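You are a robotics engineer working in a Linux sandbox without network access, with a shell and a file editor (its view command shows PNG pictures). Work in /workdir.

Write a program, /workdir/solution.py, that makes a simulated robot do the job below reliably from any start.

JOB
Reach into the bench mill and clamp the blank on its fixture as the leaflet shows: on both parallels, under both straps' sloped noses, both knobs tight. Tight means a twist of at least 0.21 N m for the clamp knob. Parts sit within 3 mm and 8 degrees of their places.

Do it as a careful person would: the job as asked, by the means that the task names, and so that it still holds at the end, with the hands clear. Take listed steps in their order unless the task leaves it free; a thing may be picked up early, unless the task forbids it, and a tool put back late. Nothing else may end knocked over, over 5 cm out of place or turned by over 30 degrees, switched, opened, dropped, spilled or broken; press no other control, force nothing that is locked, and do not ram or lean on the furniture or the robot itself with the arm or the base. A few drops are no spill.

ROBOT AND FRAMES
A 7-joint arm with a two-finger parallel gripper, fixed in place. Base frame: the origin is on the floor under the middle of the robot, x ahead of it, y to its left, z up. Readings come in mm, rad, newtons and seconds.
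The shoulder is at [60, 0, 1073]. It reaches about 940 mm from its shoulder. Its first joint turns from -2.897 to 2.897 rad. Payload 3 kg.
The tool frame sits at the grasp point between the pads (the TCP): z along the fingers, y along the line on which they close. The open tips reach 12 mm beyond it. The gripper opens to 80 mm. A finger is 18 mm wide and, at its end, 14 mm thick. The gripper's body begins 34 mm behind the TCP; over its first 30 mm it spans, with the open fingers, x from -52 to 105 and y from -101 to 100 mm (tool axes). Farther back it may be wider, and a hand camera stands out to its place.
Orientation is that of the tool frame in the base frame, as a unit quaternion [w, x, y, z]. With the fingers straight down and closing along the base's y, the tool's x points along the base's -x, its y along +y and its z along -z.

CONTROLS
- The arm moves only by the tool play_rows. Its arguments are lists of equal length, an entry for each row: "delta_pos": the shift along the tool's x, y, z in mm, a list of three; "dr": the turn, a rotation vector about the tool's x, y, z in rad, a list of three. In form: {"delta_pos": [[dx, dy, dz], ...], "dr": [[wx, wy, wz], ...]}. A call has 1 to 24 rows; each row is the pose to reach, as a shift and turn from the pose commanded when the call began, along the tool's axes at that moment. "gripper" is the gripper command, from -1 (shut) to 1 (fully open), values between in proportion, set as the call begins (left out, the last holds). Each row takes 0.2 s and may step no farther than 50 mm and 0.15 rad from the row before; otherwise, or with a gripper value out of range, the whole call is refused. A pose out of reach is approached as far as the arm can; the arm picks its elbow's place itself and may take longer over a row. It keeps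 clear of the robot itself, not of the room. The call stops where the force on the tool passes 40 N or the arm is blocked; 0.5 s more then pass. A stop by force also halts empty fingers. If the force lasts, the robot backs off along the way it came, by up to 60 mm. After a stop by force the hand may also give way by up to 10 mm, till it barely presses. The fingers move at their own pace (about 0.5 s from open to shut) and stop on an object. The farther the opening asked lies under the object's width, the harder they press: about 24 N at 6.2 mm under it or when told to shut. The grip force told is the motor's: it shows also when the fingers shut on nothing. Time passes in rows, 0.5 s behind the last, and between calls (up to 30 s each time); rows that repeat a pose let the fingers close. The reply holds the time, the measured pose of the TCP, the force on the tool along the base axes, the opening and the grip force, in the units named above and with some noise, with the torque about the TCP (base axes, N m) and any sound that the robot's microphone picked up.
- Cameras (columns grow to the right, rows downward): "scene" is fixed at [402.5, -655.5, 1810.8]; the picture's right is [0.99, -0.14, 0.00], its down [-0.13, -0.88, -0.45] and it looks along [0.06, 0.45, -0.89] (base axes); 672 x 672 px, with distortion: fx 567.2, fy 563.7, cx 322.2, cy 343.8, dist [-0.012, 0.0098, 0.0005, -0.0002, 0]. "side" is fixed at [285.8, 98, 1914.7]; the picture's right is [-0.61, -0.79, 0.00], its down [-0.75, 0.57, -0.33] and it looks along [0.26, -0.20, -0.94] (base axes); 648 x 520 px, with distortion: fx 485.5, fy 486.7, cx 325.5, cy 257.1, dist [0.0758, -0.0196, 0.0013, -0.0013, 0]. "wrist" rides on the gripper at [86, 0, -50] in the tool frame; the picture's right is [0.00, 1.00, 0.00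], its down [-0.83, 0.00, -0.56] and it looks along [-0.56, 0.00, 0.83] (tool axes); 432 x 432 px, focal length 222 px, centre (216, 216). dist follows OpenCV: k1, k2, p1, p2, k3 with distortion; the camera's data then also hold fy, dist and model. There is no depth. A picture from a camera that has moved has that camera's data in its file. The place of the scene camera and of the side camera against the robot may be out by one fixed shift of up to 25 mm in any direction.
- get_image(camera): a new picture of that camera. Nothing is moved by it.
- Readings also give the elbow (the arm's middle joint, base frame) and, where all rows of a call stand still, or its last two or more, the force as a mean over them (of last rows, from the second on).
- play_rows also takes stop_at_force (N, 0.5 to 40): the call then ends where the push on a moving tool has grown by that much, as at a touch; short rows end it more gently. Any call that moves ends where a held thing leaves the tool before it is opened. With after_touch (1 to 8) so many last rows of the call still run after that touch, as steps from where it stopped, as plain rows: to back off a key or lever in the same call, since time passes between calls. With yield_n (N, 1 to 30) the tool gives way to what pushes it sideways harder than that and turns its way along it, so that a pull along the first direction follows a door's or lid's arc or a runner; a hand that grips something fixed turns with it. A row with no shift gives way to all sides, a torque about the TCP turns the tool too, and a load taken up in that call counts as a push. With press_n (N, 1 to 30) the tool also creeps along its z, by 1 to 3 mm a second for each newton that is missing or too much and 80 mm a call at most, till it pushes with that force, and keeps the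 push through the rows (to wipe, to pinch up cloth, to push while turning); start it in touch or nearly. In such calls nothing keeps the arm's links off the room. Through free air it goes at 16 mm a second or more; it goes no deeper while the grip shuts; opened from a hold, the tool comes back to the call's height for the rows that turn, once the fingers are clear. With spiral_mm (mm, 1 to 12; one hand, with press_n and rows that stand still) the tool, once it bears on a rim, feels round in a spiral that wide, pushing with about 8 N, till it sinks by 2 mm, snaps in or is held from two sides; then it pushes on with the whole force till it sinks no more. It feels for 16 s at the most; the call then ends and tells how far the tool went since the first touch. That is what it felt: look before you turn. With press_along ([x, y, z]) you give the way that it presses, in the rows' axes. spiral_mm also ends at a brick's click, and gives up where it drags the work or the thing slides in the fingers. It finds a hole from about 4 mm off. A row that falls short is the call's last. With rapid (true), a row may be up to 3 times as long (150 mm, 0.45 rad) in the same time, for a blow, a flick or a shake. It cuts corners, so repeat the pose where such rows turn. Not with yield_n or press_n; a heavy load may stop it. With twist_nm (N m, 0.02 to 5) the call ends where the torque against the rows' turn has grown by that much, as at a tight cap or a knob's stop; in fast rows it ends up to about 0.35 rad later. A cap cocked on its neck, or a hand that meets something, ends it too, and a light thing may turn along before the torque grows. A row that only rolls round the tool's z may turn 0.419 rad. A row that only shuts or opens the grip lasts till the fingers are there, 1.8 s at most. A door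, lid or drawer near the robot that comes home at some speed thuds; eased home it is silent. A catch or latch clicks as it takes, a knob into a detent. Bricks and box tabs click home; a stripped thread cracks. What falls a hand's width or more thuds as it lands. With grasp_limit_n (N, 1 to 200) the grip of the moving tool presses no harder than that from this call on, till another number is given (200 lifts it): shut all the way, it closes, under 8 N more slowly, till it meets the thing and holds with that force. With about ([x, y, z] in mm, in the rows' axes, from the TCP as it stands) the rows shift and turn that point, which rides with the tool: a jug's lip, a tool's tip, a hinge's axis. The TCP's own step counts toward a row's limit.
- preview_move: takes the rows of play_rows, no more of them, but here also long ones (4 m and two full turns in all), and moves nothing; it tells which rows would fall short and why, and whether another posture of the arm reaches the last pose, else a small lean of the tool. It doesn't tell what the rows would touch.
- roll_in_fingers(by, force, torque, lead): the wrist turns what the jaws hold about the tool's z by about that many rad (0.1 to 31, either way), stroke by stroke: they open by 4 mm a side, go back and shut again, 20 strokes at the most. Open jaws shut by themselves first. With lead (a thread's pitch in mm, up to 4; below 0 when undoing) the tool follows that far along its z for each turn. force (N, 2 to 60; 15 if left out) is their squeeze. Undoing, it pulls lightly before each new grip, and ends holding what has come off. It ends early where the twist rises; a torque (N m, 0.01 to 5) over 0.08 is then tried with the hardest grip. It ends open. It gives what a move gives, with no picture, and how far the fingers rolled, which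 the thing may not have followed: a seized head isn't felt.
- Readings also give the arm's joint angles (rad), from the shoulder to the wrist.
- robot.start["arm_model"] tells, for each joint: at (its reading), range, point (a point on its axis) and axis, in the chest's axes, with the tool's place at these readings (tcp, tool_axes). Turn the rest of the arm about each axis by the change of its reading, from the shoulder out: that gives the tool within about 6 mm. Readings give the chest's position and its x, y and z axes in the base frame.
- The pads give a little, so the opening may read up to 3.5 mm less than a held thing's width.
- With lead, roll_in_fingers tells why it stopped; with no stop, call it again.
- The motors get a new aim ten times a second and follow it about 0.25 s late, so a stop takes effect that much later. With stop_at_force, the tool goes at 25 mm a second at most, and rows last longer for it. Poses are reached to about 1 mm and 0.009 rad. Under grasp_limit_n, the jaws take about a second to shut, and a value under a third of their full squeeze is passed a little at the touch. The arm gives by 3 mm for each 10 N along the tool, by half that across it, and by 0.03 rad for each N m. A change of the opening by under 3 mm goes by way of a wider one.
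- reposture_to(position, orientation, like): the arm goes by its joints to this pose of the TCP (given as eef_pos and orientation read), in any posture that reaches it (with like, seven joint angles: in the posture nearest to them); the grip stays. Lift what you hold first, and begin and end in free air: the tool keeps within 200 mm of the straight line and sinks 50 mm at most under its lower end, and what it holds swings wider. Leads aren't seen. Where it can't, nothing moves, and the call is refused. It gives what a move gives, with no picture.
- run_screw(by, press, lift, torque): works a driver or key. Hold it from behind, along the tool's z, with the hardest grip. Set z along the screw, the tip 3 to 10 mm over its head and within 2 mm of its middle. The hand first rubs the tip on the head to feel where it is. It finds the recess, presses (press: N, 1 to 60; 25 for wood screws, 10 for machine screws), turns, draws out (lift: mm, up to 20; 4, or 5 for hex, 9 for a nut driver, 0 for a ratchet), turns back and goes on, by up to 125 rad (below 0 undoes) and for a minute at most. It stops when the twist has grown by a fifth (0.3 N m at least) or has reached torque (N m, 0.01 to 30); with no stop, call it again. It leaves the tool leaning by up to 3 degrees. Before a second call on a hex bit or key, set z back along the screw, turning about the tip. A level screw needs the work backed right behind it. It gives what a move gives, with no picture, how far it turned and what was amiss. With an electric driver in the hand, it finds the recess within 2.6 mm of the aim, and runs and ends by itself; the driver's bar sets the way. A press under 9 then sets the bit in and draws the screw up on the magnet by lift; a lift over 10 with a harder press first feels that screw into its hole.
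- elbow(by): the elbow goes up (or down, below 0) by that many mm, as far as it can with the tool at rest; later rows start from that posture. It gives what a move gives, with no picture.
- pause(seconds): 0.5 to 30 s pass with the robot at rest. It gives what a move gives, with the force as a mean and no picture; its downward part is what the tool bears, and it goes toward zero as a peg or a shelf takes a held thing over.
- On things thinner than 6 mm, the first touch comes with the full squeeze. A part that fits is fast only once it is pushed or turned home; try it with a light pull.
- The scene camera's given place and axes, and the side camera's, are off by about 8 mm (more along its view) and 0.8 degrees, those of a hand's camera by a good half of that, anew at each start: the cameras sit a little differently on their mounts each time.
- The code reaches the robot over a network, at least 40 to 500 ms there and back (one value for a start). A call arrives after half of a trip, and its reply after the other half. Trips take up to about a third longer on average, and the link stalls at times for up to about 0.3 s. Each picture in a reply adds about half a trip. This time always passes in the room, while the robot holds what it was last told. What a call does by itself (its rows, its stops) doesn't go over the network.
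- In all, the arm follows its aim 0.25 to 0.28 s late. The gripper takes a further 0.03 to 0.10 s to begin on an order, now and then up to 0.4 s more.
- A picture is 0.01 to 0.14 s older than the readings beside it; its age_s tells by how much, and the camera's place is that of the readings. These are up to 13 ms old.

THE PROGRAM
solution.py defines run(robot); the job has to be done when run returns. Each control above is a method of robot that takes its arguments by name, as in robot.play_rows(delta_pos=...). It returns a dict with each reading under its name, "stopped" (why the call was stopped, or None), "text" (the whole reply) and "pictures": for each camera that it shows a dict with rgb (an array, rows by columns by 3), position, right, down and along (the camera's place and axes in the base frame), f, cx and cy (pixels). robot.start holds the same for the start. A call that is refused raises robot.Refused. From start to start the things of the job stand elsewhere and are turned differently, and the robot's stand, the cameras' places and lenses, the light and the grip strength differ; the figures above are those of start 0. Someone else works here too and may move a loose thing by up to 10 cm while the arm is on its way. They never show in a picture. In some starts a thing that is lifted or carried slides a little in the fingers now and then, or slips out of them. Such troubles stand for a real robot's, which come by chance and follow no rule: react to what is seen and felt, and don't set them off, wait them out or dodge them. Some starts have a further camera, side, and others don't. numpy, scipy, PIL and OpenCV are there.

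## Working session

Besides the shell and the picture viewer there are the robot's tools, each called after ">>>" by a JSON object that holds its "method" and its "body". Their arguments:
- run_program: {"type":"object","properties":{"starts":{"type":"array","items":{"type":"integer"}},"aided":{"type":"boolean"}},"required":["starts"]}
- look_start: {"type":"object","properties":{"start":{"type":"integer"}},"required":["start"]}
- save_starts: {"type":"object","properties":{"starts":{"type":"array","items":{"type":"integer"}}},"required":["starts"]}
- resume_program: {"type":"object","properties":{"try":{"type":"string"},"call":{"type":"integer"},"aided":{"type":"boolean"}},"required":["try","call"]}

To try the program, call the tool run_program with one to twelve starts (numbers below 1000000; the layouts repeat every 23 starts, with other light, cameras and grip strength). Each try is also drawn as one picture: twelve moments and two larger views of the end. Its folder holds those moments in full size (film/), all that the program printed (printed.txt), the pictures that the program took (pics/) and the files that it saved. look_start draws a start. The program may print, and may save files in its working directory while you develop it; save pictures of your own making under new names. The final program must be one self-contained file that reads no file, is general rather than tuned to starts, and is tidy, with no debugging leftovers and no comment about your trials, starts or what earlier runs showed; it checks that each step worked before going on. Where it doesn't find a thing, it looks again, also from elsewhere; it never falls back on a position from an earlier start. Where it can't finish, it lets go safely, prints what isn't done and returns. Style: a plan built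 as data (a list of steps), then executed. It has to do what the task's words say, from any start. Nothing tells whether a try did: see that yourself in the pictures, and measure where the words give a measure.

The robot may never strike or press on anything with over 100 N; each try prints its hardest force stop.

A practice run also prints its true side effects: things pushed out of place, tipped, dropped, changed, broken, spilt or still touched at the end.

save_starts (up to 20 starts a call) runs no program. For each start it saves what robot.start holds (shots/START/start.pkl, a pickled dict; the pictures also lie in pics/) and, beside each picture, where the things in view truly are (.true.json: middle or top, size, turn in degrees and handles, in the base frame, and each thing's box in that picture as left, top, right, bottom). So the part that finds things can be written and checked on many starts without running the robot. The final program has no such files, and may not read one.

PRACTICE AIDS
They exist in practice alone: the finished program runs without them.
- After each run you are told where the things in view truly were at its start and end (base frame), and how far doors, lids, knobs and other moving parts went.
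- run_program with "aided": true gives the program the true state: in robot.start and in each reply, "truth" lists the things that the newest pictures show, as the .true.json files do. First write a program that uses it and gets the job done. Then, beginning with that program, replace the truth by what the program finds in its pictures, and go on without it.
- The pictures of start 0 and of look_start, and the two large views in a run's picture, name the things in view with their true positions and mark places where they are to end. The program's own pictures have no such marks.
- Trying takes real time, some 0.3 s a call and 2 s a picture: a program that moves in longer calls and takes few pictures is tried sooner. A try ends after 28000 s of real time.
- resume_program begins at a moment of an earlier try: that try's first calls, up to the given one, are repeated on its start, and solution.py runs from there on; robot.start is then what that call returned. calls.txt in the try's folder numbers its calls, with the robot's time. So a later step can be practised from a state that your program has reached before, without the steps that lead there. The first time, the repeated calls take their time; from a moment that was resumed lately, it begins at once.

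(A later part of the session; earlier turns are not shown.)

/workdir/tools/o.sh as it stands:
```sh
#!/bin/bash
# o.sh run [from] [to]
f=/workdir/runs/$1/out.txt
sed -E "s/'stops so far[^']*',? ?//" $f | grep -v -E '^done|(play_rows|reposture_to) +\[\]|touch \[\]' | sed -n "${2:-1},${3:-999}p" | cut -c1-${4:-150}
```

```bash
cd /workdir; for r in runs/021*; do echo "$(basename $r): $(grep -E "^(seat|carry|drag) |LOST|given up|not there|NOT SEATED|rough" $r/out.txt | awk '{ if ($1=="seat"||$1=="carry"||$1=="drag") printf "%s%s ", substr($1,1,1), toupper(substr($2,1,1)); else printf "[%s] ", $1 }')"; done; cat tools/x_drop.py; ls view | head -50
```

```text
021_start74: sP [brought] sP [brought] dB sB [brought] sS [brought] sS [brought] sK [brought] cK [brought] sK [brought] 
021_start75: cP [brought] sP [brought] cP [brought] sP [brought] cB [brought] sB [brought] sS [brought] cS cS [brought] sS [brought] sK [brought] sK [brought] 
021_start76: sP sP sP [LOST] [rough] [NOT] sP [LOST] [rough] [NOT] sP [brought] dP sP [brought] dB sB [brought] sS [brought] dS sS [brought] sK [brought] cK [brought] sK [brought] 
021_start77: dP cP [brought] sP [brought] dP dP dP dP dP dP dP dP cP [brought] sP [brought] sB [brought] sS [brought] cS [brought] sS [brought] sK [brought] cK cK cK [brought] sK [brought] 
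021_start78: sP [brought] dP sP [brought] [brought] sB [not] sB [brought] cS [not] cS [brought] sS [brought] dS sS [LOST] sS [brought] [NOT] cS [brought] sS [brought] sK [brought] sK [brought] 
021_start79: sP [brought] cP [brought] sP [LOST] cP [brought] sP [LOST] cP [LOST] cP cP [LOST] cP [brought] sP [brought] sB [brought] sS [not] sS [brought] sS [brought] sK [brought] sK [brought] 
021_start80: sP [brought] dP sP [brought] dB sB [brought] sS [brought] dS sS [brought] sK [brought] cK [brought] sK [brought] 
021_start81: dP sP [brought] dP sP [brought] dB sB [brought] cS [brought] sS [brought] dS sS [brought] sK [brought] cK [brought] sK [brought] 
021_start82: sP [brought] cP [LOST] cP [rough] [NOT] [not] cP [brought] cP [brought] sP [LOST] sP [brought] sB [brought] sS [brought] sS [brought] sK [brought] dK dK cK [brought] cK [brought] cK [brought] cK [brought] cK [brought] cK [brought] cK [brought] cK [brought] cK [brought] dK cK [brought] sK [brought] 
021_start83: cP [brought] sP [brought] dP cP [brought] sP [brought] dB sB [LOST] sB [brought] sS [brought] cS [brought] sS [brought] cK [brought] sK [brought] cK [brought] sK [brought] 
021_start84: sP [brought] [a] [brought] dP sP [brought] dP dP cP [brought] cP [brought] sP [brought] sB [brought] dS sS [brought] dS sS [brought] sK [not] cK [brought] sK [brought] cK [brought] sK [brought] 
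021_start85: sP [LOST] sP [LOST] [rough] [NOT] cP [brought] cP [brought] cP [not] sP [brought] dP sP [brought] cB [brought] sB [brought] dS sS [brought] dS sS [brought] sK [LOST] sK [brought] cK [brought] sK [brought] 
def _drop_seat(self, move):
    kind = move.part.kind
    mode = _modes.pop(0)
    if mode == 'seat':
        return _seat(self, move)
    if not self.pick(move):
        _modes.insert(0, mode); return
    goal = self.mill @ raised(move.goal @ inverse(self.held), ENGAGEMENT[kind][0] + 8)
    Q = self.route(goal)
    P = np.concatenate([self.chain.forward(np.linspace(a, b, 30))[0] for a, b in zip(Q, Q[1:])])
    L = inverse(self.mill) @ P
    ok = np.flatnonzero((abs(L[:, 1, 3]) < 200) & (L[:, 0, 3] > -135))
    if mode == 'hover':
        self.travel(goal); self.go(raised(self.hand, -_rng.uniform(0, 10))); rows = [self.arm.aim] * 3
    else:
        i = _rng.choice(ok[:-3]); self.travel(P[i]); d = unit(P[i + 2][:3, 3] - P[i][:3, 3]) * (1, 1, 0)
        rows = [shifted(self.arm.aim, d * s) for s in (8, 16, 16)]
    print('   DROP', kind.name, mode, self.hand[:3, 3].round())
    self.arm.held_width = 0; self.load = np.empty((0, 3))
    self.arm.rows(rows, gripper=min(1, (move.grasp.widths + 8) / 40 - 1))
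    self.go(raised(self.hand, 40)); self.arm.grip(80)
    print('   VIEWS', len(self.arm.robot.log))
    for view in self.first_views:
        self.travel(view.tool); self.arm.look()
    T = {t['name'] + str(t['centre']): t for l in self.arm.robot.log[-40:] if l[0] == 'get_image' for t in l[2]['truth'] if kind.name in t['name']}
    for t in T.values():
        c = apply(inverse(self.mill), t['centre'])
        if c[0] > -150 and abs(c[1]) < 205 and all(np.linalg.norm(c - d) > 3 for d in _known):
            _known.append(c); print('   TRUE', t['name'], c.round(), t['yaw'], t['tilt'])
            pics = []
            for _ in range(2):
                pics += filter(None, [self.close_look(Part(KNOB, pose(c)), pics)])
    self.seated.append(Part(kind, move.goal))
_seat, Job.seat = Job.seat, _drop_seat
_known, _modes = [], []
_run0 = run
def run(robot):
    global _rng
    _rng = np.random.default_rng(int(abs(robot.start['pictures']['scene']['position'][0]) * 10))
    _modes[:] = [_rng.choice(['hover', 'way', 'way']) for _ in range(20)]
    PLAN[:] = [s for i, s in enumerate(PLAN) if i in (0, 1, 2, 3, 4, 5, 7)]
    _run0(robot)
a.png
dist.png
leaf.png
m1.png
m2.png
map.png
```

View /workdir/runs/021_start82/film.png

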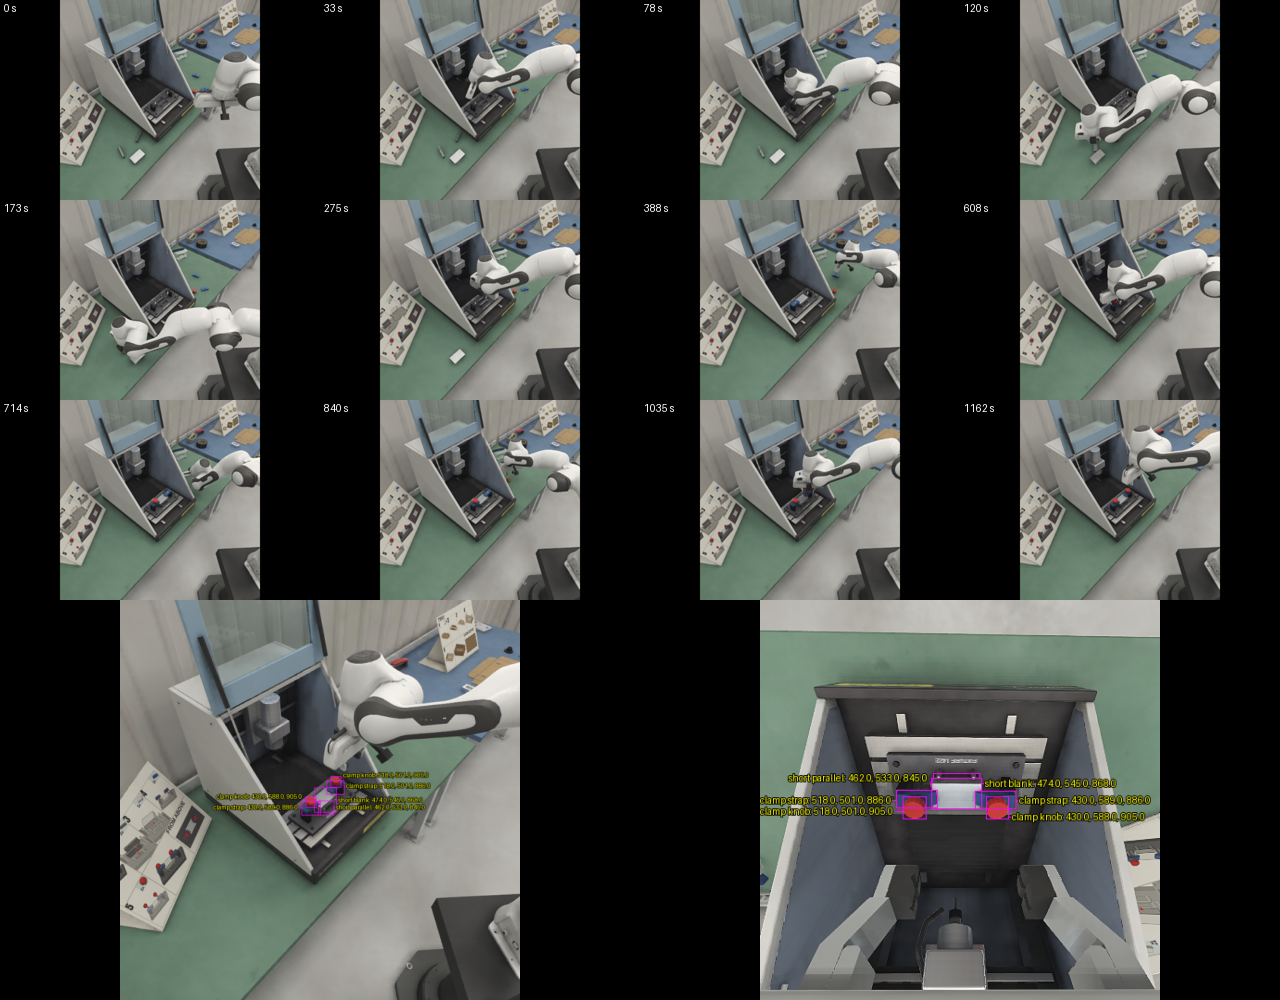

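```bash
cd /workdir/tools; ./o.sh 021_start82 | grep -v -E "roll|alikes" | sed -n '/drag knob/,$p' | cut -c1-110 | head -70; ./o.sh 021_start76 | head -24 | cut -c1-110
```

```text
drag knob [  86. -226.  -87.] [ -52. -308.  -87.] 101 w 0.0 t 635.6
   refined [ 1.  -0.1  0. ] [-0.   0.  -3.7] 0.77
   touched [ 0.5 -0.6  0.6] [-0.1 -0.2 -0.1]
   dragged [-48.8 -28.1 -10.5] [-0.6, 4.3, 6.7]
   dragged [-92.6 -53.6 -11. ] [1.5, 5.1, 7.6]
   dragged [-137.7  -79.6  -11. ] [0.6, 4.0, 7.8]
drag knob [  72. -227.  -86.] [ -47. -300.  -86.] 70 w 0.0 t 671.1
   refined [0. 0. 0.] [-0.  0.  0.] 0.69
   touched [-1.9  0.3  0.8] [-0.3 -0.2 -0.2]
   dragged [-41.9 -26.3  -2.7] [-0.1, 2.0, 8.2]
carry knob [  39. -277.  -88.] [  40. -400.  -83.] 131 w 32.0 t 694.5
   refined [-0.   0.3 -0. ] [-0.   0.   2.7] 0.82
   gripped 31.5 28.7
   brought 31.5 [0.  0.1 0.7] [-1.1  0.5  0. ] 0.49
   lowered [-0.1  0.3  0.3] [ 0.1 -0.1  0.1] [0.3, -0.1, 1.6]
carry knob [  38. -400.  -84.] [  40. -400.  -84.] 109 w 32.0 t 722.2
   refined [ 0.  -0.4  0.8] [-6.7  0.  -0. ] 0.8
   gripped 30.9 28.7
   brought 30.9 [ 0.1 -0.  -0.7] [-0.  -0.2 -0. ] 0.59
   lowered [ 0.1 -0.3  0.4] [-0.  -0.2  0.2] [0.0, -0.1, 0.7]
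carry knob [  41. -400.  -84.] [  40. -400.  -84.] 109 w 32.0 t 750.4
   refined [0.  0.2 0.3] [-0.1  0.  -0. ] 0.89
   gripped 31.2 28.9
   brought 30.8 [ 1.5 -0.   0.2] [-0.  -1.4  0. ] 0.74
   lowered [-0.5  0.2 -0.3] [ 0.  -0.3  0.1] [-0.3, 0.1, -0.7]
carry knob [  40. -399.  -84.] [  40. -400.  -84.] 109 w 32.0 t 769.7
   refined [ 0.   0.  -0.3] [ 0.2  0.  -0. ] 0.89
   gripped 30.7 29.3
   brought 30.7 [-0.1 -0.   0. ] [-0.  -0.2 -0. ] 0.67
   lowered [ 0.1  0.2 -0.1] [-0.1 -0.2 -0.3] [-0.2, 0.1, 0.1]
carry knob [  40. -400.  -84.] [  40. -400.  -84.] 109 w 32.0 t 790.1
   refined [-0.   0.6 -0.2] [ 3.5 -0.  -0. ] 0.7
   gripped 31.4 29.0
   brought 31.4 [-0.5  0.  -0.2] [-0.  -3.5  0. ] 0.4
   lowered [-0.7 -0.2 -0.3] [ 0.  -0.  -0.1] [-0.2, -0.5, 0.1]
carry knob [  39. -401.  -84.] [  40. -400.  -84.] 109 w 32.0 t 817.2
   refined [-0.   1.  -0.3] [ 8.3  0.  -0. ] 0.7
   gripped 31.5 28.5
   brought 31.5 [-0.1  0.   0.2] [-0.  -1.3  0. ] 0.38
   lowered [-0.2  0.5  0.1] [-0.1 -0.1  0. ] [1.0, 1.3, 1.1]
carry knob [  40. -400.  -84.] [  40. -400.  -84.] 109 w 32.0 t 837.2
   refined [ 0.  -0.5 -0. ] [-1.2  0.  -0. ] 0.59
   gripped 31.1 28.7
   brought 31.1 [-0.4 -0.  -0.3] [ 0.   2.2 -0. ] 0.4
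   lowered [-0.3 -0.4  0.6] [ 0.   0.1 -0.1] [-0.7, 0.3, -0.4]
carry knob [  41. -401.  -84.] [  40. -400.  -84.] 109 w 32.0 t 857.1
   refined [0.  0.3 0.6] [-2.4  0.   0. ] 0.82
   gripped 31.0 29.0
   brought 31.0 [-0.1 -0.   0. ] [-0.  -0.3 -0. ] 0.7
   lowered [ 0.1 -0.1 -0.2] [ 0.1 -0.2  0.1] [-0.2, 0.3, 0.2]
carry knob [  40. -400.  -84.] [  40. -400.  -84.] 109 w 32.0 t 883.7
   refined [-0.  -0.3 -0.6] [-3.8 -0.  -0. ] 0.61
   gripped 31.2 29.0
   brought 31.2 [ 0.7 -0.   0.4] [-0.  -3.5  0. ] 0.31
   lowered [0.3 0.4 0.5] [-0.  -0.2  0. ] [0.3, 0.0, -0.2]
drag knob [  40. -399.  -84.] [ -26. -354.  -84.] 52 w 0.0 t 910.5
   refined [ 0.  -0.5 -0.4] [ 2.2 -0.   0. ] 0.7
   touched [0.4 0.1 0.2] [ 0.   0.2 -0.1]
   dragged [-35.5  24.3  -6.1] [-0.6, -0.7, 1.5]
carry knob [  22. -375.  -86.] [ -40. -400.  -87.] 37 w 32.0 t 930.8
   refined [-0.3 -0.6 -0.5] [ 2.5 -0.  -1.4] 0.85
   gripped 31.3 28.9
   brought 31.3 [ 0.1 -0.  -1.3] [-0. -0. -0.] 0.6
   lowered [-0.   0.2 -0.8] [-0.1  0.1 -0.1] [0.4, -0.3, 0.1]
seat knob [ -39. -400.  -87.] [  0. -62.  65.] 7 w 32.0 t 956.2
   refined [ 0.2 -0.   0. ] [ 0.  -0.   4.3] 0.77
   gripped 31.7 28.9
   brought 31.7 [-0.   0.   0.1] [ 0.1 -0.  -0. ] 0.7
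   lowered [-0.  -0.2  7.3] [-0.   0.   0.2] [0.0, 0.1, 0.1]
   seen [-0.1 -0.3 -0.2] [-0.7  0.   1.9] 0.75
fixture at [569.9 250.  838.7], turned 0.1 degrees, from 7 views
seat parallel [-88. 271. -88.] [-17.   0.   5.] 36 w 76.0 t 60.9
   refined [-0.4 -1.5  0. ] [ 0.  -0.   1.8] 0.43
seat parallel [-87. 270. -88.] [17.  0.  5.] 22 w 12.0 t 69.2
   refined [0.3 1.2 0. ] [ 0.   0.  -2.7] 0.54
seat parallel [-88. 271. -88.] [-17.   0.   5.] 35 w 76.0 t 82.6
   refined [-0.4 -0.7 -0. ] [-0.  -0.   0.6] 0.57
   gripped 75.8 27.1
   #55 play_rows stopped in row 17: the held thing left the tool 
   LOST parallel after 15.0 at [-22.  -0.  65.]
a parallel slipped out of the fingers
   rough [-16.9   1.    7.2] [ 4.2 -8.1 90.5]
   alikes [0.68, 0.68, 0.7, 0.67]
   seen [0.7 1.2 1.2] [4.1 1.2 0. ] 0.7
   NOT SEATED [-18.1   1.5   8.4] [ 6.5 -3.9 90.8]
seat parallel [-18.   2.   8.] [17.  0.  5.] 7 w 12.0 t 183.4
   refined [ 0.  0. -0.] [ 0.  0. -0.] 0.7
   gripped 11.6 27.1
   #99 play_rows stopped in row 7: the held thing left the tool 
   LOST parallel after 2.4 at [-16.   0.  89.]
a parallel slipped out of the fingers
   rough [-15.5   2.8   7. ] [ -0.1 -12.2  89.3]
   alikes [0.66, 0.69, 0.67, 0.67]
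   seen [0.  2.1 2.5] [6.9 0.9 0.5] 0.69
```

```bash
cd /workdir/tools; ./o.sh 021_start84 | head -24 | cut -c1-130;  ./o.sh 021_start78 | grep -B8 -A6 "NOT SEATED" | cut -c1-130; ./o.sh 021_start77 | grep -E "^(drag|carry|seat)|dragged|gripped" | cut -c1-110 | sed -n '7,50p'
```

```text
fixture at [438.3 509.1 839.8], turned 45.1 degrees, from 7 views
seat parallel [-131.  253.  -88.] [-17.   0.   5.] 35 w 76.0 t 62.0
   refined [-0.6 -0.1  0. ] [-0.  -0.   0.2] 0.3
   gripped 75.7 37.7
   brought 75.7 [ 0.   4.6 -1.2] [19.5 -0.1  0. ] 0.47
   lowered [-0.1  0.2  5.3] [ 0.1 -0.1 -0.2] [0.4, -0.2, -0.5]
   #50 play_rows stopped in row 3: it sank and bears again, or is held from two sides ['the tool went since the first touch: [-0.4
   spiral [-0.8  1.7  5.2] [-0.1 -0.1  1.3] [-1.2, 0.0, 0.5]
a move with a parallel was given up: no free way for the arm
   brought 75.7 [-0.  -0.9  0. ] [-0.9  0.  -0. ] 0.42
   lowered [ 0.4  0.2 -1.6] [0.  0.  0.2] [-0.9, 0.2, -1.2]
drag parallel [-125.  248.  -88.] [-72. 308. -88.] 53 w 0.0 t 140.2
   refined [0.4 0.  0. ] [ 0.  -0.  -0.8] 0.36
   touched [-0.  -0.1 -0.5] [ 0.  -0.1 -0.2]
   dragged [28.1 31.4  0. ] [0.4, -1.8, 8.7]
   dragged [53.5 60.   0. ] [0.3, -0.9, 5.5]
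seat parallel [-74. 305. -88.] [17.  0.  5.] 7 w 12.0 t 168.4
   refined [-0.6  0.3  0. ] [-0.   0.  -2.2] 0.5
   gripped 11.9 38.1
   brought 11.9 [-0.1  0.  -0. ] [-0.   0.4  0. ] 0.71
   lowered [0.2 0.5 0.3] [ 0.1  0.3 -0.2] [0.9, 0.0, -1.0]
   alikes [0.55, 0.58, 0.67, 0.67]
   seen [0.6 0.1 0.4] [-3.8 -0.   0. ] 0.67
drag parallel [ 87. 249. -88.] [ -7. 323. -88.] 72 w 0.0 t 228.7
a strap slipped out of the fingers
seat strap [-170.  253.  -93.] [  0. -62.  46.] 12 w 24.0 t 414.1
   refined [ 0.1  0.1 -0. ] [ 0.   0.  -0.4] 0.78
   gripped 23.6 39.1
   brought 23.6 [-0.7 -0.  -0.3] [-0.   0.2 -0. ] 0.71
   lowered [-0.7 -0.1 -0.4] [ 0.   0.  -0.1] [0.6, -0.2, -1.0]
   alikes [0.65, 0.65, 0.62, 0.6, 0.62, 0.67, 0.56, 0.57]
   seen [-1.  -0.  -1.4] [  -0.9 -167.5    3.1] 0.67
   NOT SEATED [  0.  -63.   44.6] [ 121.  -122.3   15.5]
carry strap [  0. -63.  45.] [   0. -360.  -92.] 218 w 24.0 t 455.6
   refined [ 0. -0.  0.] [-0.  0. -0.] 0.67
   gripped 23.8 38.8
   brought 23.8 [-0.1 -0.  -0.5] [ 0.  -0.8  0. ] 0.35
   lowered [ 1.4 -0.4 -2.7] [ 0.2 -0.1  0.1] [0.5, 0.5, 1.1]
seat strap [   1. -361.  -93.] [  0. -62.  46.] 12 w 24.0 t 489.2
seat parallel [-120.  361.  -88.] [17.  0.  5.] 5 w 12.0 t 117.0
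   gripped 11.9 23.6
drag parallel [144. 225. -88.] [124. 228. -88.] 154 w 0.0 t 158.2
drag parallel [142. 226. -88.] [ 87. 250. -88.] 144 w 0.0 t 190.3
drag parallel [134. 229. -94.] [ 85. 263. -94.] 141 w 0.0 t 213.4
   dragged [-24.2  18.   -0.7] [-2.1, -1.4, 9.3]
   dragged [-47.2  34.3  -8.9] [-0.3, -4.3, 6.4]
drag parallel [102. 247. -94.] [ 83. 254. -94.] 136 w 0.0 t 237.3
   dragged [-18.5   7.1  -0.5] [1.1, -1.1, 9.7]
drag parallel [ 83. 252. -94.] [ 63. 254. -94.] 132 w 0.0 t 259.3
   dragged [-18.7   2.9  -0.2] [-0.2, -2.0, 9.2]
drag parallel [ 63. 255. -94.] [-37. 255. -94.] 112 w 0.0 t 290.1
   dragged [-49.3   0.2  -0.4] [2.4, -1.2, 7.2]
   dragged [-98.7   0.1  -0.5] [2.0, -2.3, 8.8]
drag parallel [-36. 255. -94.] [-56. 255. -94.] 113 w 0.0 t 317.2
   dragged [-18.5   2.    0.1] [1.7, 0.0, 8.1]
drag parallel [-56. 257. -94.] [-154.  240.  -94.] 65 w 0.0 t 360.9
   dragged [-47.6  -7.7   0. ] [1.9, -1.3, 7.5]
   dragged [-98.1 -16.7  -0.2] [1.4, -0.1, 6.5]
carry parallel [-153.  238.  -94.] [-160.  320.  -87.] 50 w 76.0 t 384.6
   gripped 75.4 24.7
seat parallel [-162.  322.  -88.] [-17.   0.   5.] 5 w 12.0 t 423.9
   gripped 11.9 23.6
seat blank [-57. 322. -89.] [ 0.  0. 28.] 2 w 48.0 t 468.0
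   gripped 48.0 24.6
seat strap [  58. -427.  -93.] [ 0. 62. 46.] 8 w 24.0 t 518.6
   gripped 24.0 24.2
carry strap [ -52. -242.  -93.] [   0. -360.  -93.] 47 w 24.0 t 575.2
   gripped 23.6 24.1
seat strap [   1. -362.  -93.] [  0. -62.  46.] 8 w 24.0 t 614.5
   gripped 23.9 24.4
seat knob [ -54. -319.  -87.] [ 0. 62. 65.] 7 w 32.0 t 654.3
   gripped 31.4 24.9
carry knob [-186. -195.  -88.] [ -80. -320.  -87.] 53 w 32.0 t 855.5
carry knob [-187. -194.  -87.] [ -80. -320.  -87.] 46 w 32.0 t 876.6
carry knob [-187. -194.  -87.] [ -80. -320.  -87.] 47 w 32.0 t 897.5
   gripped 31.6 24.5
seat knob [ -80. -319.  -87.] [  0. -62.  65.] 7 w 32.0 t 931.1
   gripped 31.2 24.9
```

```bash
cd /workdir; wc -l src/*.py; ls tools; ls runs | tail -15
```

```text
   148 src/a_head.py
   131 src/b_camera.py
   168 src/c_mill.py
   268 src/d_parts.py
   207 src/e_arm.py
    96 src/e_fallen.py
   335 src/f_plan.py
   146 src/g_cell.py
   185 src/h_sight.py
   247 src/i_job.py
  1931 total
aims.py
base.py
build.py
cal0.npy
cal0.py
calls.py
coarse.pkl
coarse.py
db.py
ed.py
ef.py
geo.py
kin.py
leaflets.pkl
logwrap.py
mont.py
o.sh
pic.py
sol.py
t_cal.py
t_det.py
t_dist.py
t_drop.py
t_fall.py
t_h2.py
t_held.py
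t_k.py
t_map.py
t_p2.py
t_plan.py
t_s.py
t_s2.py
t_seen.py
t_sim.py
t_turn.py
t_v1.py
t_w.py
x_drag.py
x_drop.py
x_elbow.py
x_probe.py
x_survey.py
x_wall.py
020_start71
020_start72
020_start73
021_start74
021_start75
021_start76
021_start77
021_start78
021_start79
021_start80
021_start81
021_start82
021_start83
021_start84
021_start85
```

```bash
cd /workdir; cat src/a_head.py src/d_parts.py src/e_fallen.py
```

```text
"""Clamp a blank on the fixture of a bench mill: two parallels, the blank, two straps, two knobs.

Lengths are in mm, angles in rad, poses are 4 x 4 matrices. The mill's frame has its origin in the
middle of the fixture plate's top, x into the mill, y to the left and z up.
"""
import contextlib
import heapq
import itertools
from dataclasses import dataclass, replace
from typing import Callable

import cv2
import numpy as np
from scipy.ndimage import gaussian_filter, map_coordinates
from scipy.spatial import ConvexHull
from scipy.spatial.transform import Rotation

X, Y, Z = np.eye(3)
QUARTER = np.pi / 2

BENCH_HEIGHT = 740.0
BENCH = -100.0
STUD_Y, STUD_TOP = 62.0, 60.0
POCKET_X = 17.0


class Trouble(Exception):
    """A step did not work out."""


class Lost(Exception):
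    """The held part has left the fingers."""


# ---------------------------------------------------------------------------------------------- poses

def pose(position=(0, 0, 0), turn=(0, 0, 0)):
    """The pose at a position, turned by a rotation vector; also for many at once."""
    position, turn = np.broadcast_arrays(np.asarray(position, float), np.asarray(turn, float))
    result = np.tile(np.eye(4), position.shape[:-1] + (1, 1))
    result[..., :3, :3] = Rotation.from_rotvec(turn.copy()).as_matrix()
    result[..., :3, 3] = position
    return result


def about(axis, angle):
    return pose(turn=np.multiply.outer(angle, axis))


def inverse(frame):
    return np.linalg.inv(frame)


def apply(frame, points):
    return np.asarray(points) @ frame[:3, :3].T + frame[:3, 3]


def apply_each(frames, points):
    return points @ frames[:, :3, :3].transpose(0, 2, 1) + frames[:, None, :3, 3]


def turn_of(frame):
    return Rotation.from_matrix(frame[:3, :3]).as_rotvec()


def shifted(frame, shift):
    return pose(shift) @ frame


def apart(first, second):
    """The distance and the angle between two poses."""
    step = inverse(first) @ second
    return np.linalg.norm(step[:3, 3]), np.linalg.norm(turn_of(step))


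def shares_of(step, shares):
    """Poses that lie these shares of the way along a step."""
    return pose(np.outer(shares, step[:3, 3]), np.outer(shares, turn_of(step)))


def hand_pose(position, heading, pitch=0.0, roll=0.0):
    """Fingers down with the camera facing along heading; a pitch above 0 swings the tips that way."""
    return pose(position) @ about(Z, heading) @ about(Y, np.pi - pitch) @ about(X, roll)


def lattice(*axes):
    return np.stack(np.meshgrid(*axes, indexing="ij"), -1).reshape(-1, len(axes)).astype(float)


def unit(vectors):
    return vectors / np.maximum(np.linalg.norm(vectors, axis=-1, keepdims=True), 1e-9)


def direction(angle):
    return np.stack([np.cos(angle), np.sin(angle), np.zeros_like(angle)], -1)


def box_points(xs, ys, zs, spacing):
    """Points on the surface of a box."""
    points = lattice(*(np.linspace(*span, int(np.ceil(abs(span[1] - span[0]) / spacing)) + 1) for span in (xs, ys, zs)))
    return points[((points == points.min(0)) | (points == points.max(0))).any(1)]


def extruded(outline, ys):
    return np.array([(x, y, z) for x, z in outline for y in ys], float)


def turned(outline, count=24):
    """The corners of a round body with this outline of radii and heights."""
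    angles = np.arange(count) * 2 * np.pi / count
    return np.array([radius * direction(angle) + height * Z for radius, height in outline for angle in angles])


def solid(points, bevels=()):
    """A convex solid as its planes. Planes with the normals in `bevels` make distances from its edges truer."""
    planes = np.unique(ConvexHull(points).equations.round(6), axis=0)
    return np.vstack([planes, *([*normal, -(points @ normal).max()] for normal in bevels)])


def box(xs, ys, zs):
    return solid(lattice(xs, ys, zs))


def both_sides(points, bevels=()):
    return [solid(points, bevels) * (1, side, 1, 1) for side in (1, -1)]


def distance(points, solids):
    """A lower bound of each point's distance from the nearest solid; below 0 inside."""
    flat = np.reshape(points, (-1, 3))
    found = [np.min([(planes[:, :3] @ some.T + planes[:, 3:]).max(0) for planes in solids], 0)
             for some in np.array_split(flat, len(flat) // 8000 + 1)]
    return np.concatenate(found).reshape(np.shape(points)[:-1])


def behind(eyes, points, planes):
    """For each eye and point, whether the solid is in the way."""
    near = planes[:, :3] @ points.T + planes[:, 3:]
    far = (eyes @ planes[:, :3].T + planes[:, 3])[:, :, None]
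    crossing = near / (near - far + 1e-9)
    enters = np.where(near > 0, np.where(far > 0, 2, crossing), 0).max(1)
    return enters < np.where((near <= 0) & (far > 0), crossing, 1).min(1)


def hidden(eye, points, solids):
    return np.any([behind(eye[None], points, planes)[0] for planes in solids], 0)


# ------------------------------------------------------------------------------------------ the parts

def hull_edges(points):
    """A convex body's edge samples, once for each face, with its normal and its neighbour's appended."""
    hull, found = ConvexHull(points), []
    for triangle, own, neighbours in zip(hull.simplices, hull.equations[:, :3], hull.neighbors):
        for corner, other in enumerate(hull.equations[neighbours, :3]):
            if own @ other < 0.9999:
                start, end = points[np.delete(triangle, corner)]
                length = np.linalg.norm(end - start)
                count = int(7 + length / 10) if own @ other < 0.9 and length > 5 else max(int(length / 3), 1)
                edge = line_edge(start, end, unit(own @ other * own - other), count)
                found.append(np.hstack([edge, np.tile([*own, *other], (count, 1))]))
    return np.vstack(found)


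class Kind:
    """A kind of part: x along it, z up as it is used, the origin in its middle.

    `pieces` are convex bodies, the main one first. `rests` are the turns in which it can lie, the
    one in which it is used first. `twins` are the turns about z that change nothing. Let go with a
    lean of up to `settles`, it falls into the nearest rest.
    """

    def __init__(self, name, colour, pieces, rests, twins, settles, hole=0.0, bevel=0.0):
        self.name, self.colour, self.pieces, self.settles, self.bevel = name, colour, pieces, settles, bevel
        self.corners, self.solids = np.vstack(pieces), [solid(piece) for piece in pieces]
        self.half = abs(self.corners).max(0)
        self.twins = [pose(turn=angle * Z) for angle in np.arange(twins) * 2 * np.pi / twins]
        self.rests = [shifted(rest, -apply(rest, self.corners)[:, 2].min() * Z) for rest in (pose(turn=turn) for turn in rests)]
        self.edges = hull_edges(pieces[0])
        self.outer = len(self.edges)
        for up in (Z, -Z) if hole else ():
            self.edges = np.vstack([self.edges, np.hstack([circle_edge(up * self.half, hole, True, 16), np.tile([*up, 0, 0, 0], (16, 1))])])
        self.points = np.unique(np.vstack([self.corners, self.edges[:self.outer, :3]]).round(1), axis=0)

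    def facing(self, eyes, outline=False):
        """For each eye (in the part's frame) which edge samples it sees, and where their bevels put them."""
        points, normals, neighbours = self.edges[:, :3], self.edges[:, 9:12], self.edges[:, 12:]
        own, other = (eyes @ some.T - (points * some).sum(1) for some in (normals, neighbours))
        crease = ((normals * neighbours).sum(1) < 0.9) & (own > other) & (not outline)
        inset = np.where(other > 0, 0.5, own + other > 0)[..., None]
        return (own > 0) & ((other <= 0) | crease), points - self.bevel * (inset * normals + (1 - inset) * neighbours)

    def seen_edges(self, frame, eye, outline):
        """The edge samples that face the eye; if `outline`, only those around the telling colour."""
        seen, points = self.facing(apply(inverse(frame), eye), outline)
        if outline:
            seen = self.edges[:, 9:12] @ frame[2, :3] > 0.7 if self.colour == "steel" else seen & self.edges[:, 12:].any(1)
        return np.hstack([points, self.edges[:, 3:]])[seen]


PARALLEL = Kind("parallel", "steel", [lattice((-38, 38), (-6, 6), (-12, 12))], [0 * X, QUARTER * X], 2, 0.2, bevel=1.2)
BLANK = Kind("blank", "steel", [lattice((-40, 40), (-24, 24), (-11, 11))], [0 * X, QUARTER * X], 2, 1.05, bevel=0.6)
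STRAP = Kind("strap", "blue", [extruded([(-30.5, -7), (30.5, -7), (30.5, -1), (15.6, 7), (-30.5, 7)], (-12, 12))],
             [0 * X, QUARTER * X, -QUARTER * X, np.pi * X], 1, 0.5, hole=5.2, bevel=0.4)
KNOB = Kind("knob", "red", [turned([(15.7, -1.5), (15.9, 10.3), (15, 12.5)]), turned([(9.1, -12.5), (9.1, -1.5)], 12)],
            [0 * X, 1.065 * Y, QUARTER * Y, np.pi * Y], 24, 0.3)
KINDS = [PARALLEL, BLANK, STRAP, KNOB]
PARALLEL_ABOVE_POCKET = Kind("parallel", "steel", [lattice((-38, 38), (-6, 6), (-5.5, 12))], [], 2, 0, bevel=0.6)


@dataclass(eq=False)
class Part:
    """A part, its pose in the mill's frame, the share of its edges found, and from how far it was seen.

    A `pinned` part was measured from several sides; any other is taken to lie level on the bench.
    """
    kind: Kind
    frame: np.ndarray
    share: float = 0.0
    range: float = np.inf
    pinned: bool = False

    @property
    def centre(self):
        return self.frame[:3, 3]

    @property
    def upright(self):
        return self.frame[2, 2] > 0.95

    @property
    def in_mill(self):
        return self.centre[0] > -150 and abs(self.centre[1]) < 205

    def near(self, other):
        return self.kind.colour == other.kind.colour and np.linalg.norm(self.centre - other.centre) < 22

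    def twin_nearest(self, frame):
        return min((self.frame @ twin for twin in self.kind.twins), key=lambda twin: apart(twin, frame)[1])

    def solid(self):
        return solid(apply(self.frame, self.kind.corners))


def contrast(picture, at, across, along, reach):
    """The change of colour across each sample, whichever way it goes."""
    return np.linalg.norm([profiles(picture.rgb[..., channel], at, across, along, reach) for channel in range(3)], axis=0)


def match_part(picture, kind, frame, reach, outline):
    """Model points, the pixels where the picture shows them, their normals, and the share found."""
    edges = kind.seen_edges(frame, picture.eye(), outline)
    at, across, along = edge_pixels(picture, frame, edges)
    usable = picture.holds(at) & ~picture.behind_fingers(apply(frame, edges[:, :3]))
    if outline:
        offset, clear = steepest(profiles(picture.likeness[kind.colour], at, across, along, reach), 0.15)
    else:
        offset, clear = steepest(contrast(picture, at, across, along, reach), 7.0)
    keep = usable & clear
    share = (keep & (abs(offset) < 0.75)).sum() / max(usable.sum(), 0.5 * len(edges), 1)
    return edges[keep, :3], (at + offset[:, None] * across)[keep], across[keep], share


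ON_A_LEVEL = np.array([8, 8, 0.01, 1e-4, 1e-4, 0.2])
ANY_WAY = np.array([2, 2, 2, 0.05, 0.05, 0.05])
COARSE_STAGES = [(5, True), (3, True)]
FINE_STAGES = [(2, False), (1.5, False)]


def fit_part(pictures, kind, frame, pivot, freedom, stages):
    """Fit a part's pose to its edges. `freedom` is how far it may shift along and turn about the pivot's axes.

    Gives the pose and the share of the edges that were found.
    """
    local, values = inverse(pivot) @ frame, np.zeros(6)

    def moved(trial):
        return pivot @ pose(trial[:3], trial[3:]) @ local

    def misses(trial):
        return np.concatenate([((picture.project(apply(moved(trial), points)) - pixels) * across).sum(1)
                               for picture, (points, pixels, across, _) in zip(pictures, found)])

    for reach, outline in stages:
        found = [match_part(picture, kind, moved(values), reach, outline) for picture in pictures]
        values = robust_fit(misses, values, 0, freedom, 0.25 * reach, 3)
    return moved(values), np.mean([match_part(picture, kind, moved(values), 1.5, False)[3] for picture in pictures])


def edge_support(picture, kind, frames, blur=0.8, gate=1):
    """For each pose, how well (0 to 1) the part's edges lie on edges of the picture."""
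    found, tensor = [], picture.edge_tensor(blur) * np.atleast_3d(gate)
    for some in np.array_split(frames, len(frames) // 500 + 1):
        seen, points = kind.facing(apply_each(inverse(some), picture.eye()[None])[:, 0])
        which, index = np.nonzero(seen)
        points = np.einsum("nij,nj->ni", some[which, :3, :3], points[seen]) + some[which, :3, 3]
        at = picture.project(points)
        x, y = unit(picture.project(points + np.einsum("nij,nj->ni", some[which, :3, :3], kind.edges[index, 3:6])) - at).T
        column, row = (at + 0.5).clip(0, picture.size - 1).astype(int).T
        xx, xy, yy = tensor[row, column].T
        strength = np.sqrt(((xx - yy) * (y * y - x * x) - 4 * xy * x * y).clip(0))
        found.append(np.bincount(which, strength / (strength + 0.03) * picture.holds(at), len(some)) / seen.sum(1).clip(1))
    return np.concatenate(found)


IN_FINGERS = np.array([0.1, 0.05, 0.3, 1e-3, 0.01, 1e-3])
SLIDES = lattice((-0.7, 0, 0.7), np.arange(-14, 2, 0.7), np.arange(-20, 21) * 0.02)
SHIFTS = lattice(np.arange(-30, 30, 0.7), np.arange(-9, 1, 1.5), np.arange(-6, 7) * 0.04)


def fit_held(picture, kind, held):
    """A held part's pose in the tool's frame, and the share of its edges found.

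    Between the pads it may have sunk and turned about them, or have been taken at another place.
    """
    pivot, across = picture.tool.copy(), picture.tool[:3, 1]
    pivot[:3, 0] = unit(np.cross(across, Z))
    pivot[:3, 2] = np.cross(pivot[:3, 0], across)
    best = held, 0.2
    for changes in (SLIDES, SHIFTS):
        shift, rise, turn = changes.T
        frames = pivot @ pose(np.c_[shift, 0 * shift, rise], np.outer(turn, Y)) @ inverse(pivot) @ picture.tool @ held
        scores = edge_support(picture, kind, frames) - 0.01 * np.minimum(abs(shift), 5) - 0.006 * abs(rise) - 0.25 * abs(turn)
        frame, share = fit_part([picture], kind, frames[scores.argmax()], pivot, IN_FINGERS, FINE_STAGES)
        if share > best[1] + 0.1:
            best = inverse(picture.tool) @ frame, share
        if share > 0.5:
            break
    return best


def filled(pixels, shape):
    """The mask of the pixels' convex hull."""
    polygon = cv2.convexHull(np.round(16 * np.clip(pixels, -2000, 2000)).astype(np.int32))
    return cv2.fillConvexPoly(np.zeros(shape, np.uint8), polygon, 1, cv2.LINE_8, 4)


def stencil(picture, kind, frame, origin=(0, 0), shape=None):
    """1 where the picture should show the part's telling colour, -1 on the knob's hub in front of it."""
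    main, *others = (apply(frame, piece) for piece in kind.pieces)
    shape = shape or picture.grey.shape
    mask = filled(picture.project(main[main[:, 2] > frame[2, 3]] if kind.colour == "steel" else main) - origin, shape)
    mask = mask.astype(np.float32)
    for piece in others:
        if (piece.mean(0) - main.mean(0)) @ (picture.eye() - main.mean(0)) > 0:
            mask *= 1 - 2.0 * filled(picture.project(piece) - origin, shape)
    return mask


def best_cover(picture, evidence, blob, kind, rest, level):
    """How much of the evidence near a blob a part lying on the level can cover, and at which pose."""
    rows, columns = np.nonzero(blob)
    height, middle = level + rest[2, 3], np.array([columns.mean(), rows.mean()])
    centre = picture.on_level(middle, height)
    scale = picture.focal[0] / max((centre - picture.eye()) @ picture.camera()[:3, 2], 50)
    radius = int(1.3 * scale * np.linalg.norm(kind.half)) + 2
    window = np.pad(evidence, radius)[rows.min():rows.max() + 2 * radius + 1, columns.min():columns.max() + 2 * radius + 1]
    span = np.pi if kind is not KNOB else 2 * np.pi if abs(rest[2, 2]) < 0.9 else 0.1
    covers = []
    for yaw in np.arange(0, span, np.pi / 30):
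        frame = pose(centre - rest[2, 3] * Z, yaw * Z) @ rest
        mask = stencil(picture, kind, frame, middle - radius, (2 * radius + 1,) * 2)
        _, cover, _, place = cv2.minMaxLoc(cv2.matchTemplate(window, mask, cv2.TM_CCORR))
        found = picture.on_level(np.add(place, (columns.min(), rows.min())), height)
        covers.append((cover, shifted(frame, found - centre)))
    return max(covers, key=lambda entry: entry[0])


def explain_blob(picture, evidence, blob, kinds, level):
    """A score of up to 1, and the kind and pose that explain a blob best."""
    guesses = [(*best_cover(picture, evidence, blob, kind, rest, level), kind) for kind in kinds for rest in kind.rests]
    most, results = max(guess[0] for guess in guesses), []
    for cover, rough, kind in guesses:
        for flip in ((0, np.pi) if kind is STRAP else (0,)) if cover >= 0.6 * most else ():
            start = pose(rough[:3, 3], flip * Z) @ shifted(rough, -rough[:3, 3])
            frame, share = fit_part([picture], kind, start, pose(start[:3, 3]), ON_A_LEVEL, COARSE_STAGES + FINE_STAGES)
            mask = stencil(picture, kind, frame)
            rim = cv2.dilate(abs(mask), np.ones((9, 9))) > cv2.dilate(abs(mask), np.ones((3, 3)))
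            fill = (evidence * mask).sum() / max(abs(mask).sum(), 1) - evidence[rim].clip(0).sum() / max(rim.sum(), 1)
            results.append(((share + fill) / 2 - 0.05 * (frame[2, 2] < 0.95), kind, frame))
    return max(results, key=lambda result: result[0], default=(0, None, None))


def colour_evidence(picture, mill, colour, solids, region):
    """For each pixel from -1 to 1 whether it has the colour; 0 where that tells nothing."""
    pixels = lattice(*(range(0, size, 2) for size in picture.size[::-1]))[:, ::-1]
    spots = picture.on_level(pixels, mill[2, 3] + BENCH + (0 if colour == "steel" else 12))
    local, eye = apply(inverse(mill), spots), apply(inverse(mill), picture.eye())
    known = (distance(local, [region]) < 45) & ~hidden(eye, local, solids) & ~picture.behind_fingers(spots)
    if colour == "steel":
        known &= distance(local, [BENCH_TOP]) < 1
    known = cv2.resize(known.reshape(picture.size[::-1] // 2).astype(np.uint8), picture.size)
    return (2 * picture.likeness[colour] - 1).astype(np.float32) * cv2.erode(known, np.ones((3, 3)))


def find_parts(picture, mill, solids, region):
    """The parts that the picture shows lying on the bench within a region, where no solid hides them."""
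    found = []
    for colour in picture.likeness:
        evidence = colour_evidence(picture, mill, colour, solids, region)
        alike = [kind for kind in KINDS if kind.colour == colour]
        for _ in range(7):
            patches = cv2.morphologyEx((evidence > 0).astype(np.uint8), cv2.MORPH_OPEN, np.ones((3, 3)))
            _, labels, stats, _ = cv2.connectedComponentsWithStats(patches)
            areas = np.r_[0, stats[1:, cv2.CC_STAT_AREA]]
            if areas.max() < 40:
                break
            blob = labels == areas.argmax()
            score, kind, frame = explain_blob(picture, evidence, blob, alike, mill[2, 3] + BENCH)
            if score > 0.5:
                found.append(Part(kind, inverse(mill) @ frame, match_part(picture, kind, frame, 1.5, False)[3]))
                blob = cv2.dilate(filled(picture.project(apply(frame, kind.corners)), blob.shape), np.ones((3, 3))) > 0
            evidence[blob] = 0
    return [part for part in found if distance(part.centre, [region]) <= 0]


# ------------------------------------------------------------------------- parts that lie any way at all

def changes(picture, before, level):
    """For each pixel from 0 to 1 whether it differs from an earlier picture taken from the same place."""
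    pixels = lattice((60, 370), (60, 260)).astype(np.float32)
    warp = cv2.getPerspectiveTransform(before.project(picture.on_level(pixels, level)).astype(np.float32), pixels)
    now, then = (np.log(cv2.GaussianBlur(rgb, (0, 0), 0.8) + 20) for rgb in
                 (picture.rgb, cv2.warpPerspective(before.rgb, warp, picture.size, borderMode=cv2.BORDER_REPLICATE)))
    then += np.median((now - then)[::4, ::4], axis=(0, 1))
    beyond = np.maximum(now - cv2.dilate(then, np.ones((3, 3))), cv2.erode(then, np.ones((3, 3))) - now)
    return np.clip((beyond.max(2) - 0.03) / 0.1, 0, 1)


def agreement(clues, mill, spots, solids):
    """How far the pictures agree (-1 to 1) that a thing fills each spot. A clue is a picture and its evidence."""
    total, count = np.zeros((2, len(spots)))
    for picture, evidence in clues:
        pixels = picture.project(apply(mill, spots))
        seen = np.flatnonzero(picture.holds(pixels))
        seen = seen[~hidden(apply(inverse(mill), picture.eye()), spots[seen], solids)]
        seen = seen[~picture.behind_fingers(apply(mill, spots[seen]))]
        value = sample(evidence, pixels[seen])
        total[seen] += value
        count[seen] += abs(value)
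    return np.where(distance(spots, solids) > -1, total / (count + 1), -1)


def evolve(frames, score, spreads, count, random):
    """Improve poses by jolting the best of them at random, by one spread (mm) after the other."""
    for spread in spreads:
        best = frames[np.argsort(-score(frames))[:count // 12]]
        jolts = random.normal(size=(2, count, 3)) * random.uniform(0, spread, (2, count, 1))
        frames = np.concatenate([best, best[random.integers(len(best), size=count)] @ pose(jolts[0], jolts[1] / (10, 25, 25))])
    return frames[np.argsort(-score(frames))]


def sharpen(pictures, kind, frames, widest, count, gates):
    """The pose near these at which the part's edges fit the pictures best. Gates say which pixels count."""
    random = np.random.default_rng(0)
    for spread in range(widest, 0, -1):
        def score(poses):
            return sum(edge_support(picture, kind, poses, max(0.8, spread / 2), gate) for picture, gate in zip(pictures, gates))

        frames = evolve(frames, score, [spread], count, random)
    return fit_part(pictures, kind, frames[0], frames[0], ANY_WAY, FINE_STAGES)[0]


LOOK_ALIKES = {PARALLEL: [(PARALLEL_ABOVE_POCKET, pose())], BLANK: [], KNOB: [(KNOB, pose(11 * Z, np.pi * X))],
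               STRAP: [(STRAP, about(axis, np.pi)) for axis in (X, Y, Z)]}


def pin_down(pictures, mill, part):
    """The part as near pictures show it: in about its known pose, or turned over with much the same outline."""
    kind, results = part.kind, []
    start = mill @ part.frame @ about(X, np.pi * (kind.colour == "steel" and part.frame[2, 2] < 0))
    for (shape, flip), widest in itertools.product([(kind, pose()), *LOOK_ALIKES[kind]], (2, 5)):
        frame = sharpen(pictures, shape, (start @ flip)[None], widest, 300, [1] * len(pictures))
        support = np.mean([edge_support(picture, shape, frame[None]) for picture in pictures])
        masks = [stencil(picture, kind, frame) for picture in pictures]
        fill = np.mean([((2 * picture.likeness[kind.colour] - 1) * mask).sum() / max(abs(mask).sum(), 1)
                        for picture, mask in zip(pictures, masks)])
        results.append((support + fill * (kind is KNOB), Part(kind, inverse(mill) @ frame, support, pinned=True)))
    print("   alikes", [round(float(result[0]), 2) for result in results])
    return max(results, key=lambda result: result[0])[1]


def find_fallen(clues, mill, kind, region, solids):
    """The part in any pose within a region (its two far corners), and the pictures that show it best."""
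    axes = [np.arange(low, high, 7.0) for low, high in zip(*region)]
    spots = lattice(*axes)
    filling = agreement(clues, mill, spots, solids).clip(0) ** 2
    filling = gaussian_filter(filling.reshape([len(axis) for axis in axes]), 1.3, mode="constant").ravel()
    if filling.max() < 0.02:
        return None, []
    corner = spots[filling.argmax()] - 75
    spots = corner + 3 * lattice(*[range(51)] * 3)
    filling = agreement(clues, mill, spots, solids)
    inner = lattice(*(np.linspace(-half, half, int(half / 5) + 2) * (1 - 2 / half) for half in kind.half))
    inner = inner[distance(inner, kind.solids[:1]) < 0]
    shell = kind.points[::2] + 6 * unit(kind.points[::2] / kind.half ** 2)

    def score(frames):
        inside, outside = (filling.reshape(51, 51, 51)[tuple(((apply_each(frames, points) - corner) / 3 + 0.5).astype(int).clip(0, 50).T)]
                           for points in (inner, shell))
        return inside.mean(0) - 0.4 * outside.clip(0).mean(0)

    random = np.random.default_rng(0)
    weights = filling.clip(0) ** 3
    frames = pose(random.choice(spots, 20000, p=weights / weights.sum()), Rotation.random(20000, random).as_rotvec())
    frames = evolve(frames, score, (6, 4), 9000, random)[:1500]
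    points = apply(frames[0], inner)
    clues = sorted(clues, key=lambda clue: -agreement([clue], mill, points, solids).mean() / np.linalg.norm(apply(mill, points[0]) - clue[0].eye()) ** 0.5)[:5]
    pictures, gates = [picture for picture, _ in clues], [cv2.dilate((evidence >= 0).astype(np.float32), np.ones((5, 5))) for _, evidence in clues]
    return Part(kind, inverse(mill) @ sharpen(pictures, kind, mill @ frames, 5, 1200, gates)), pictures
```

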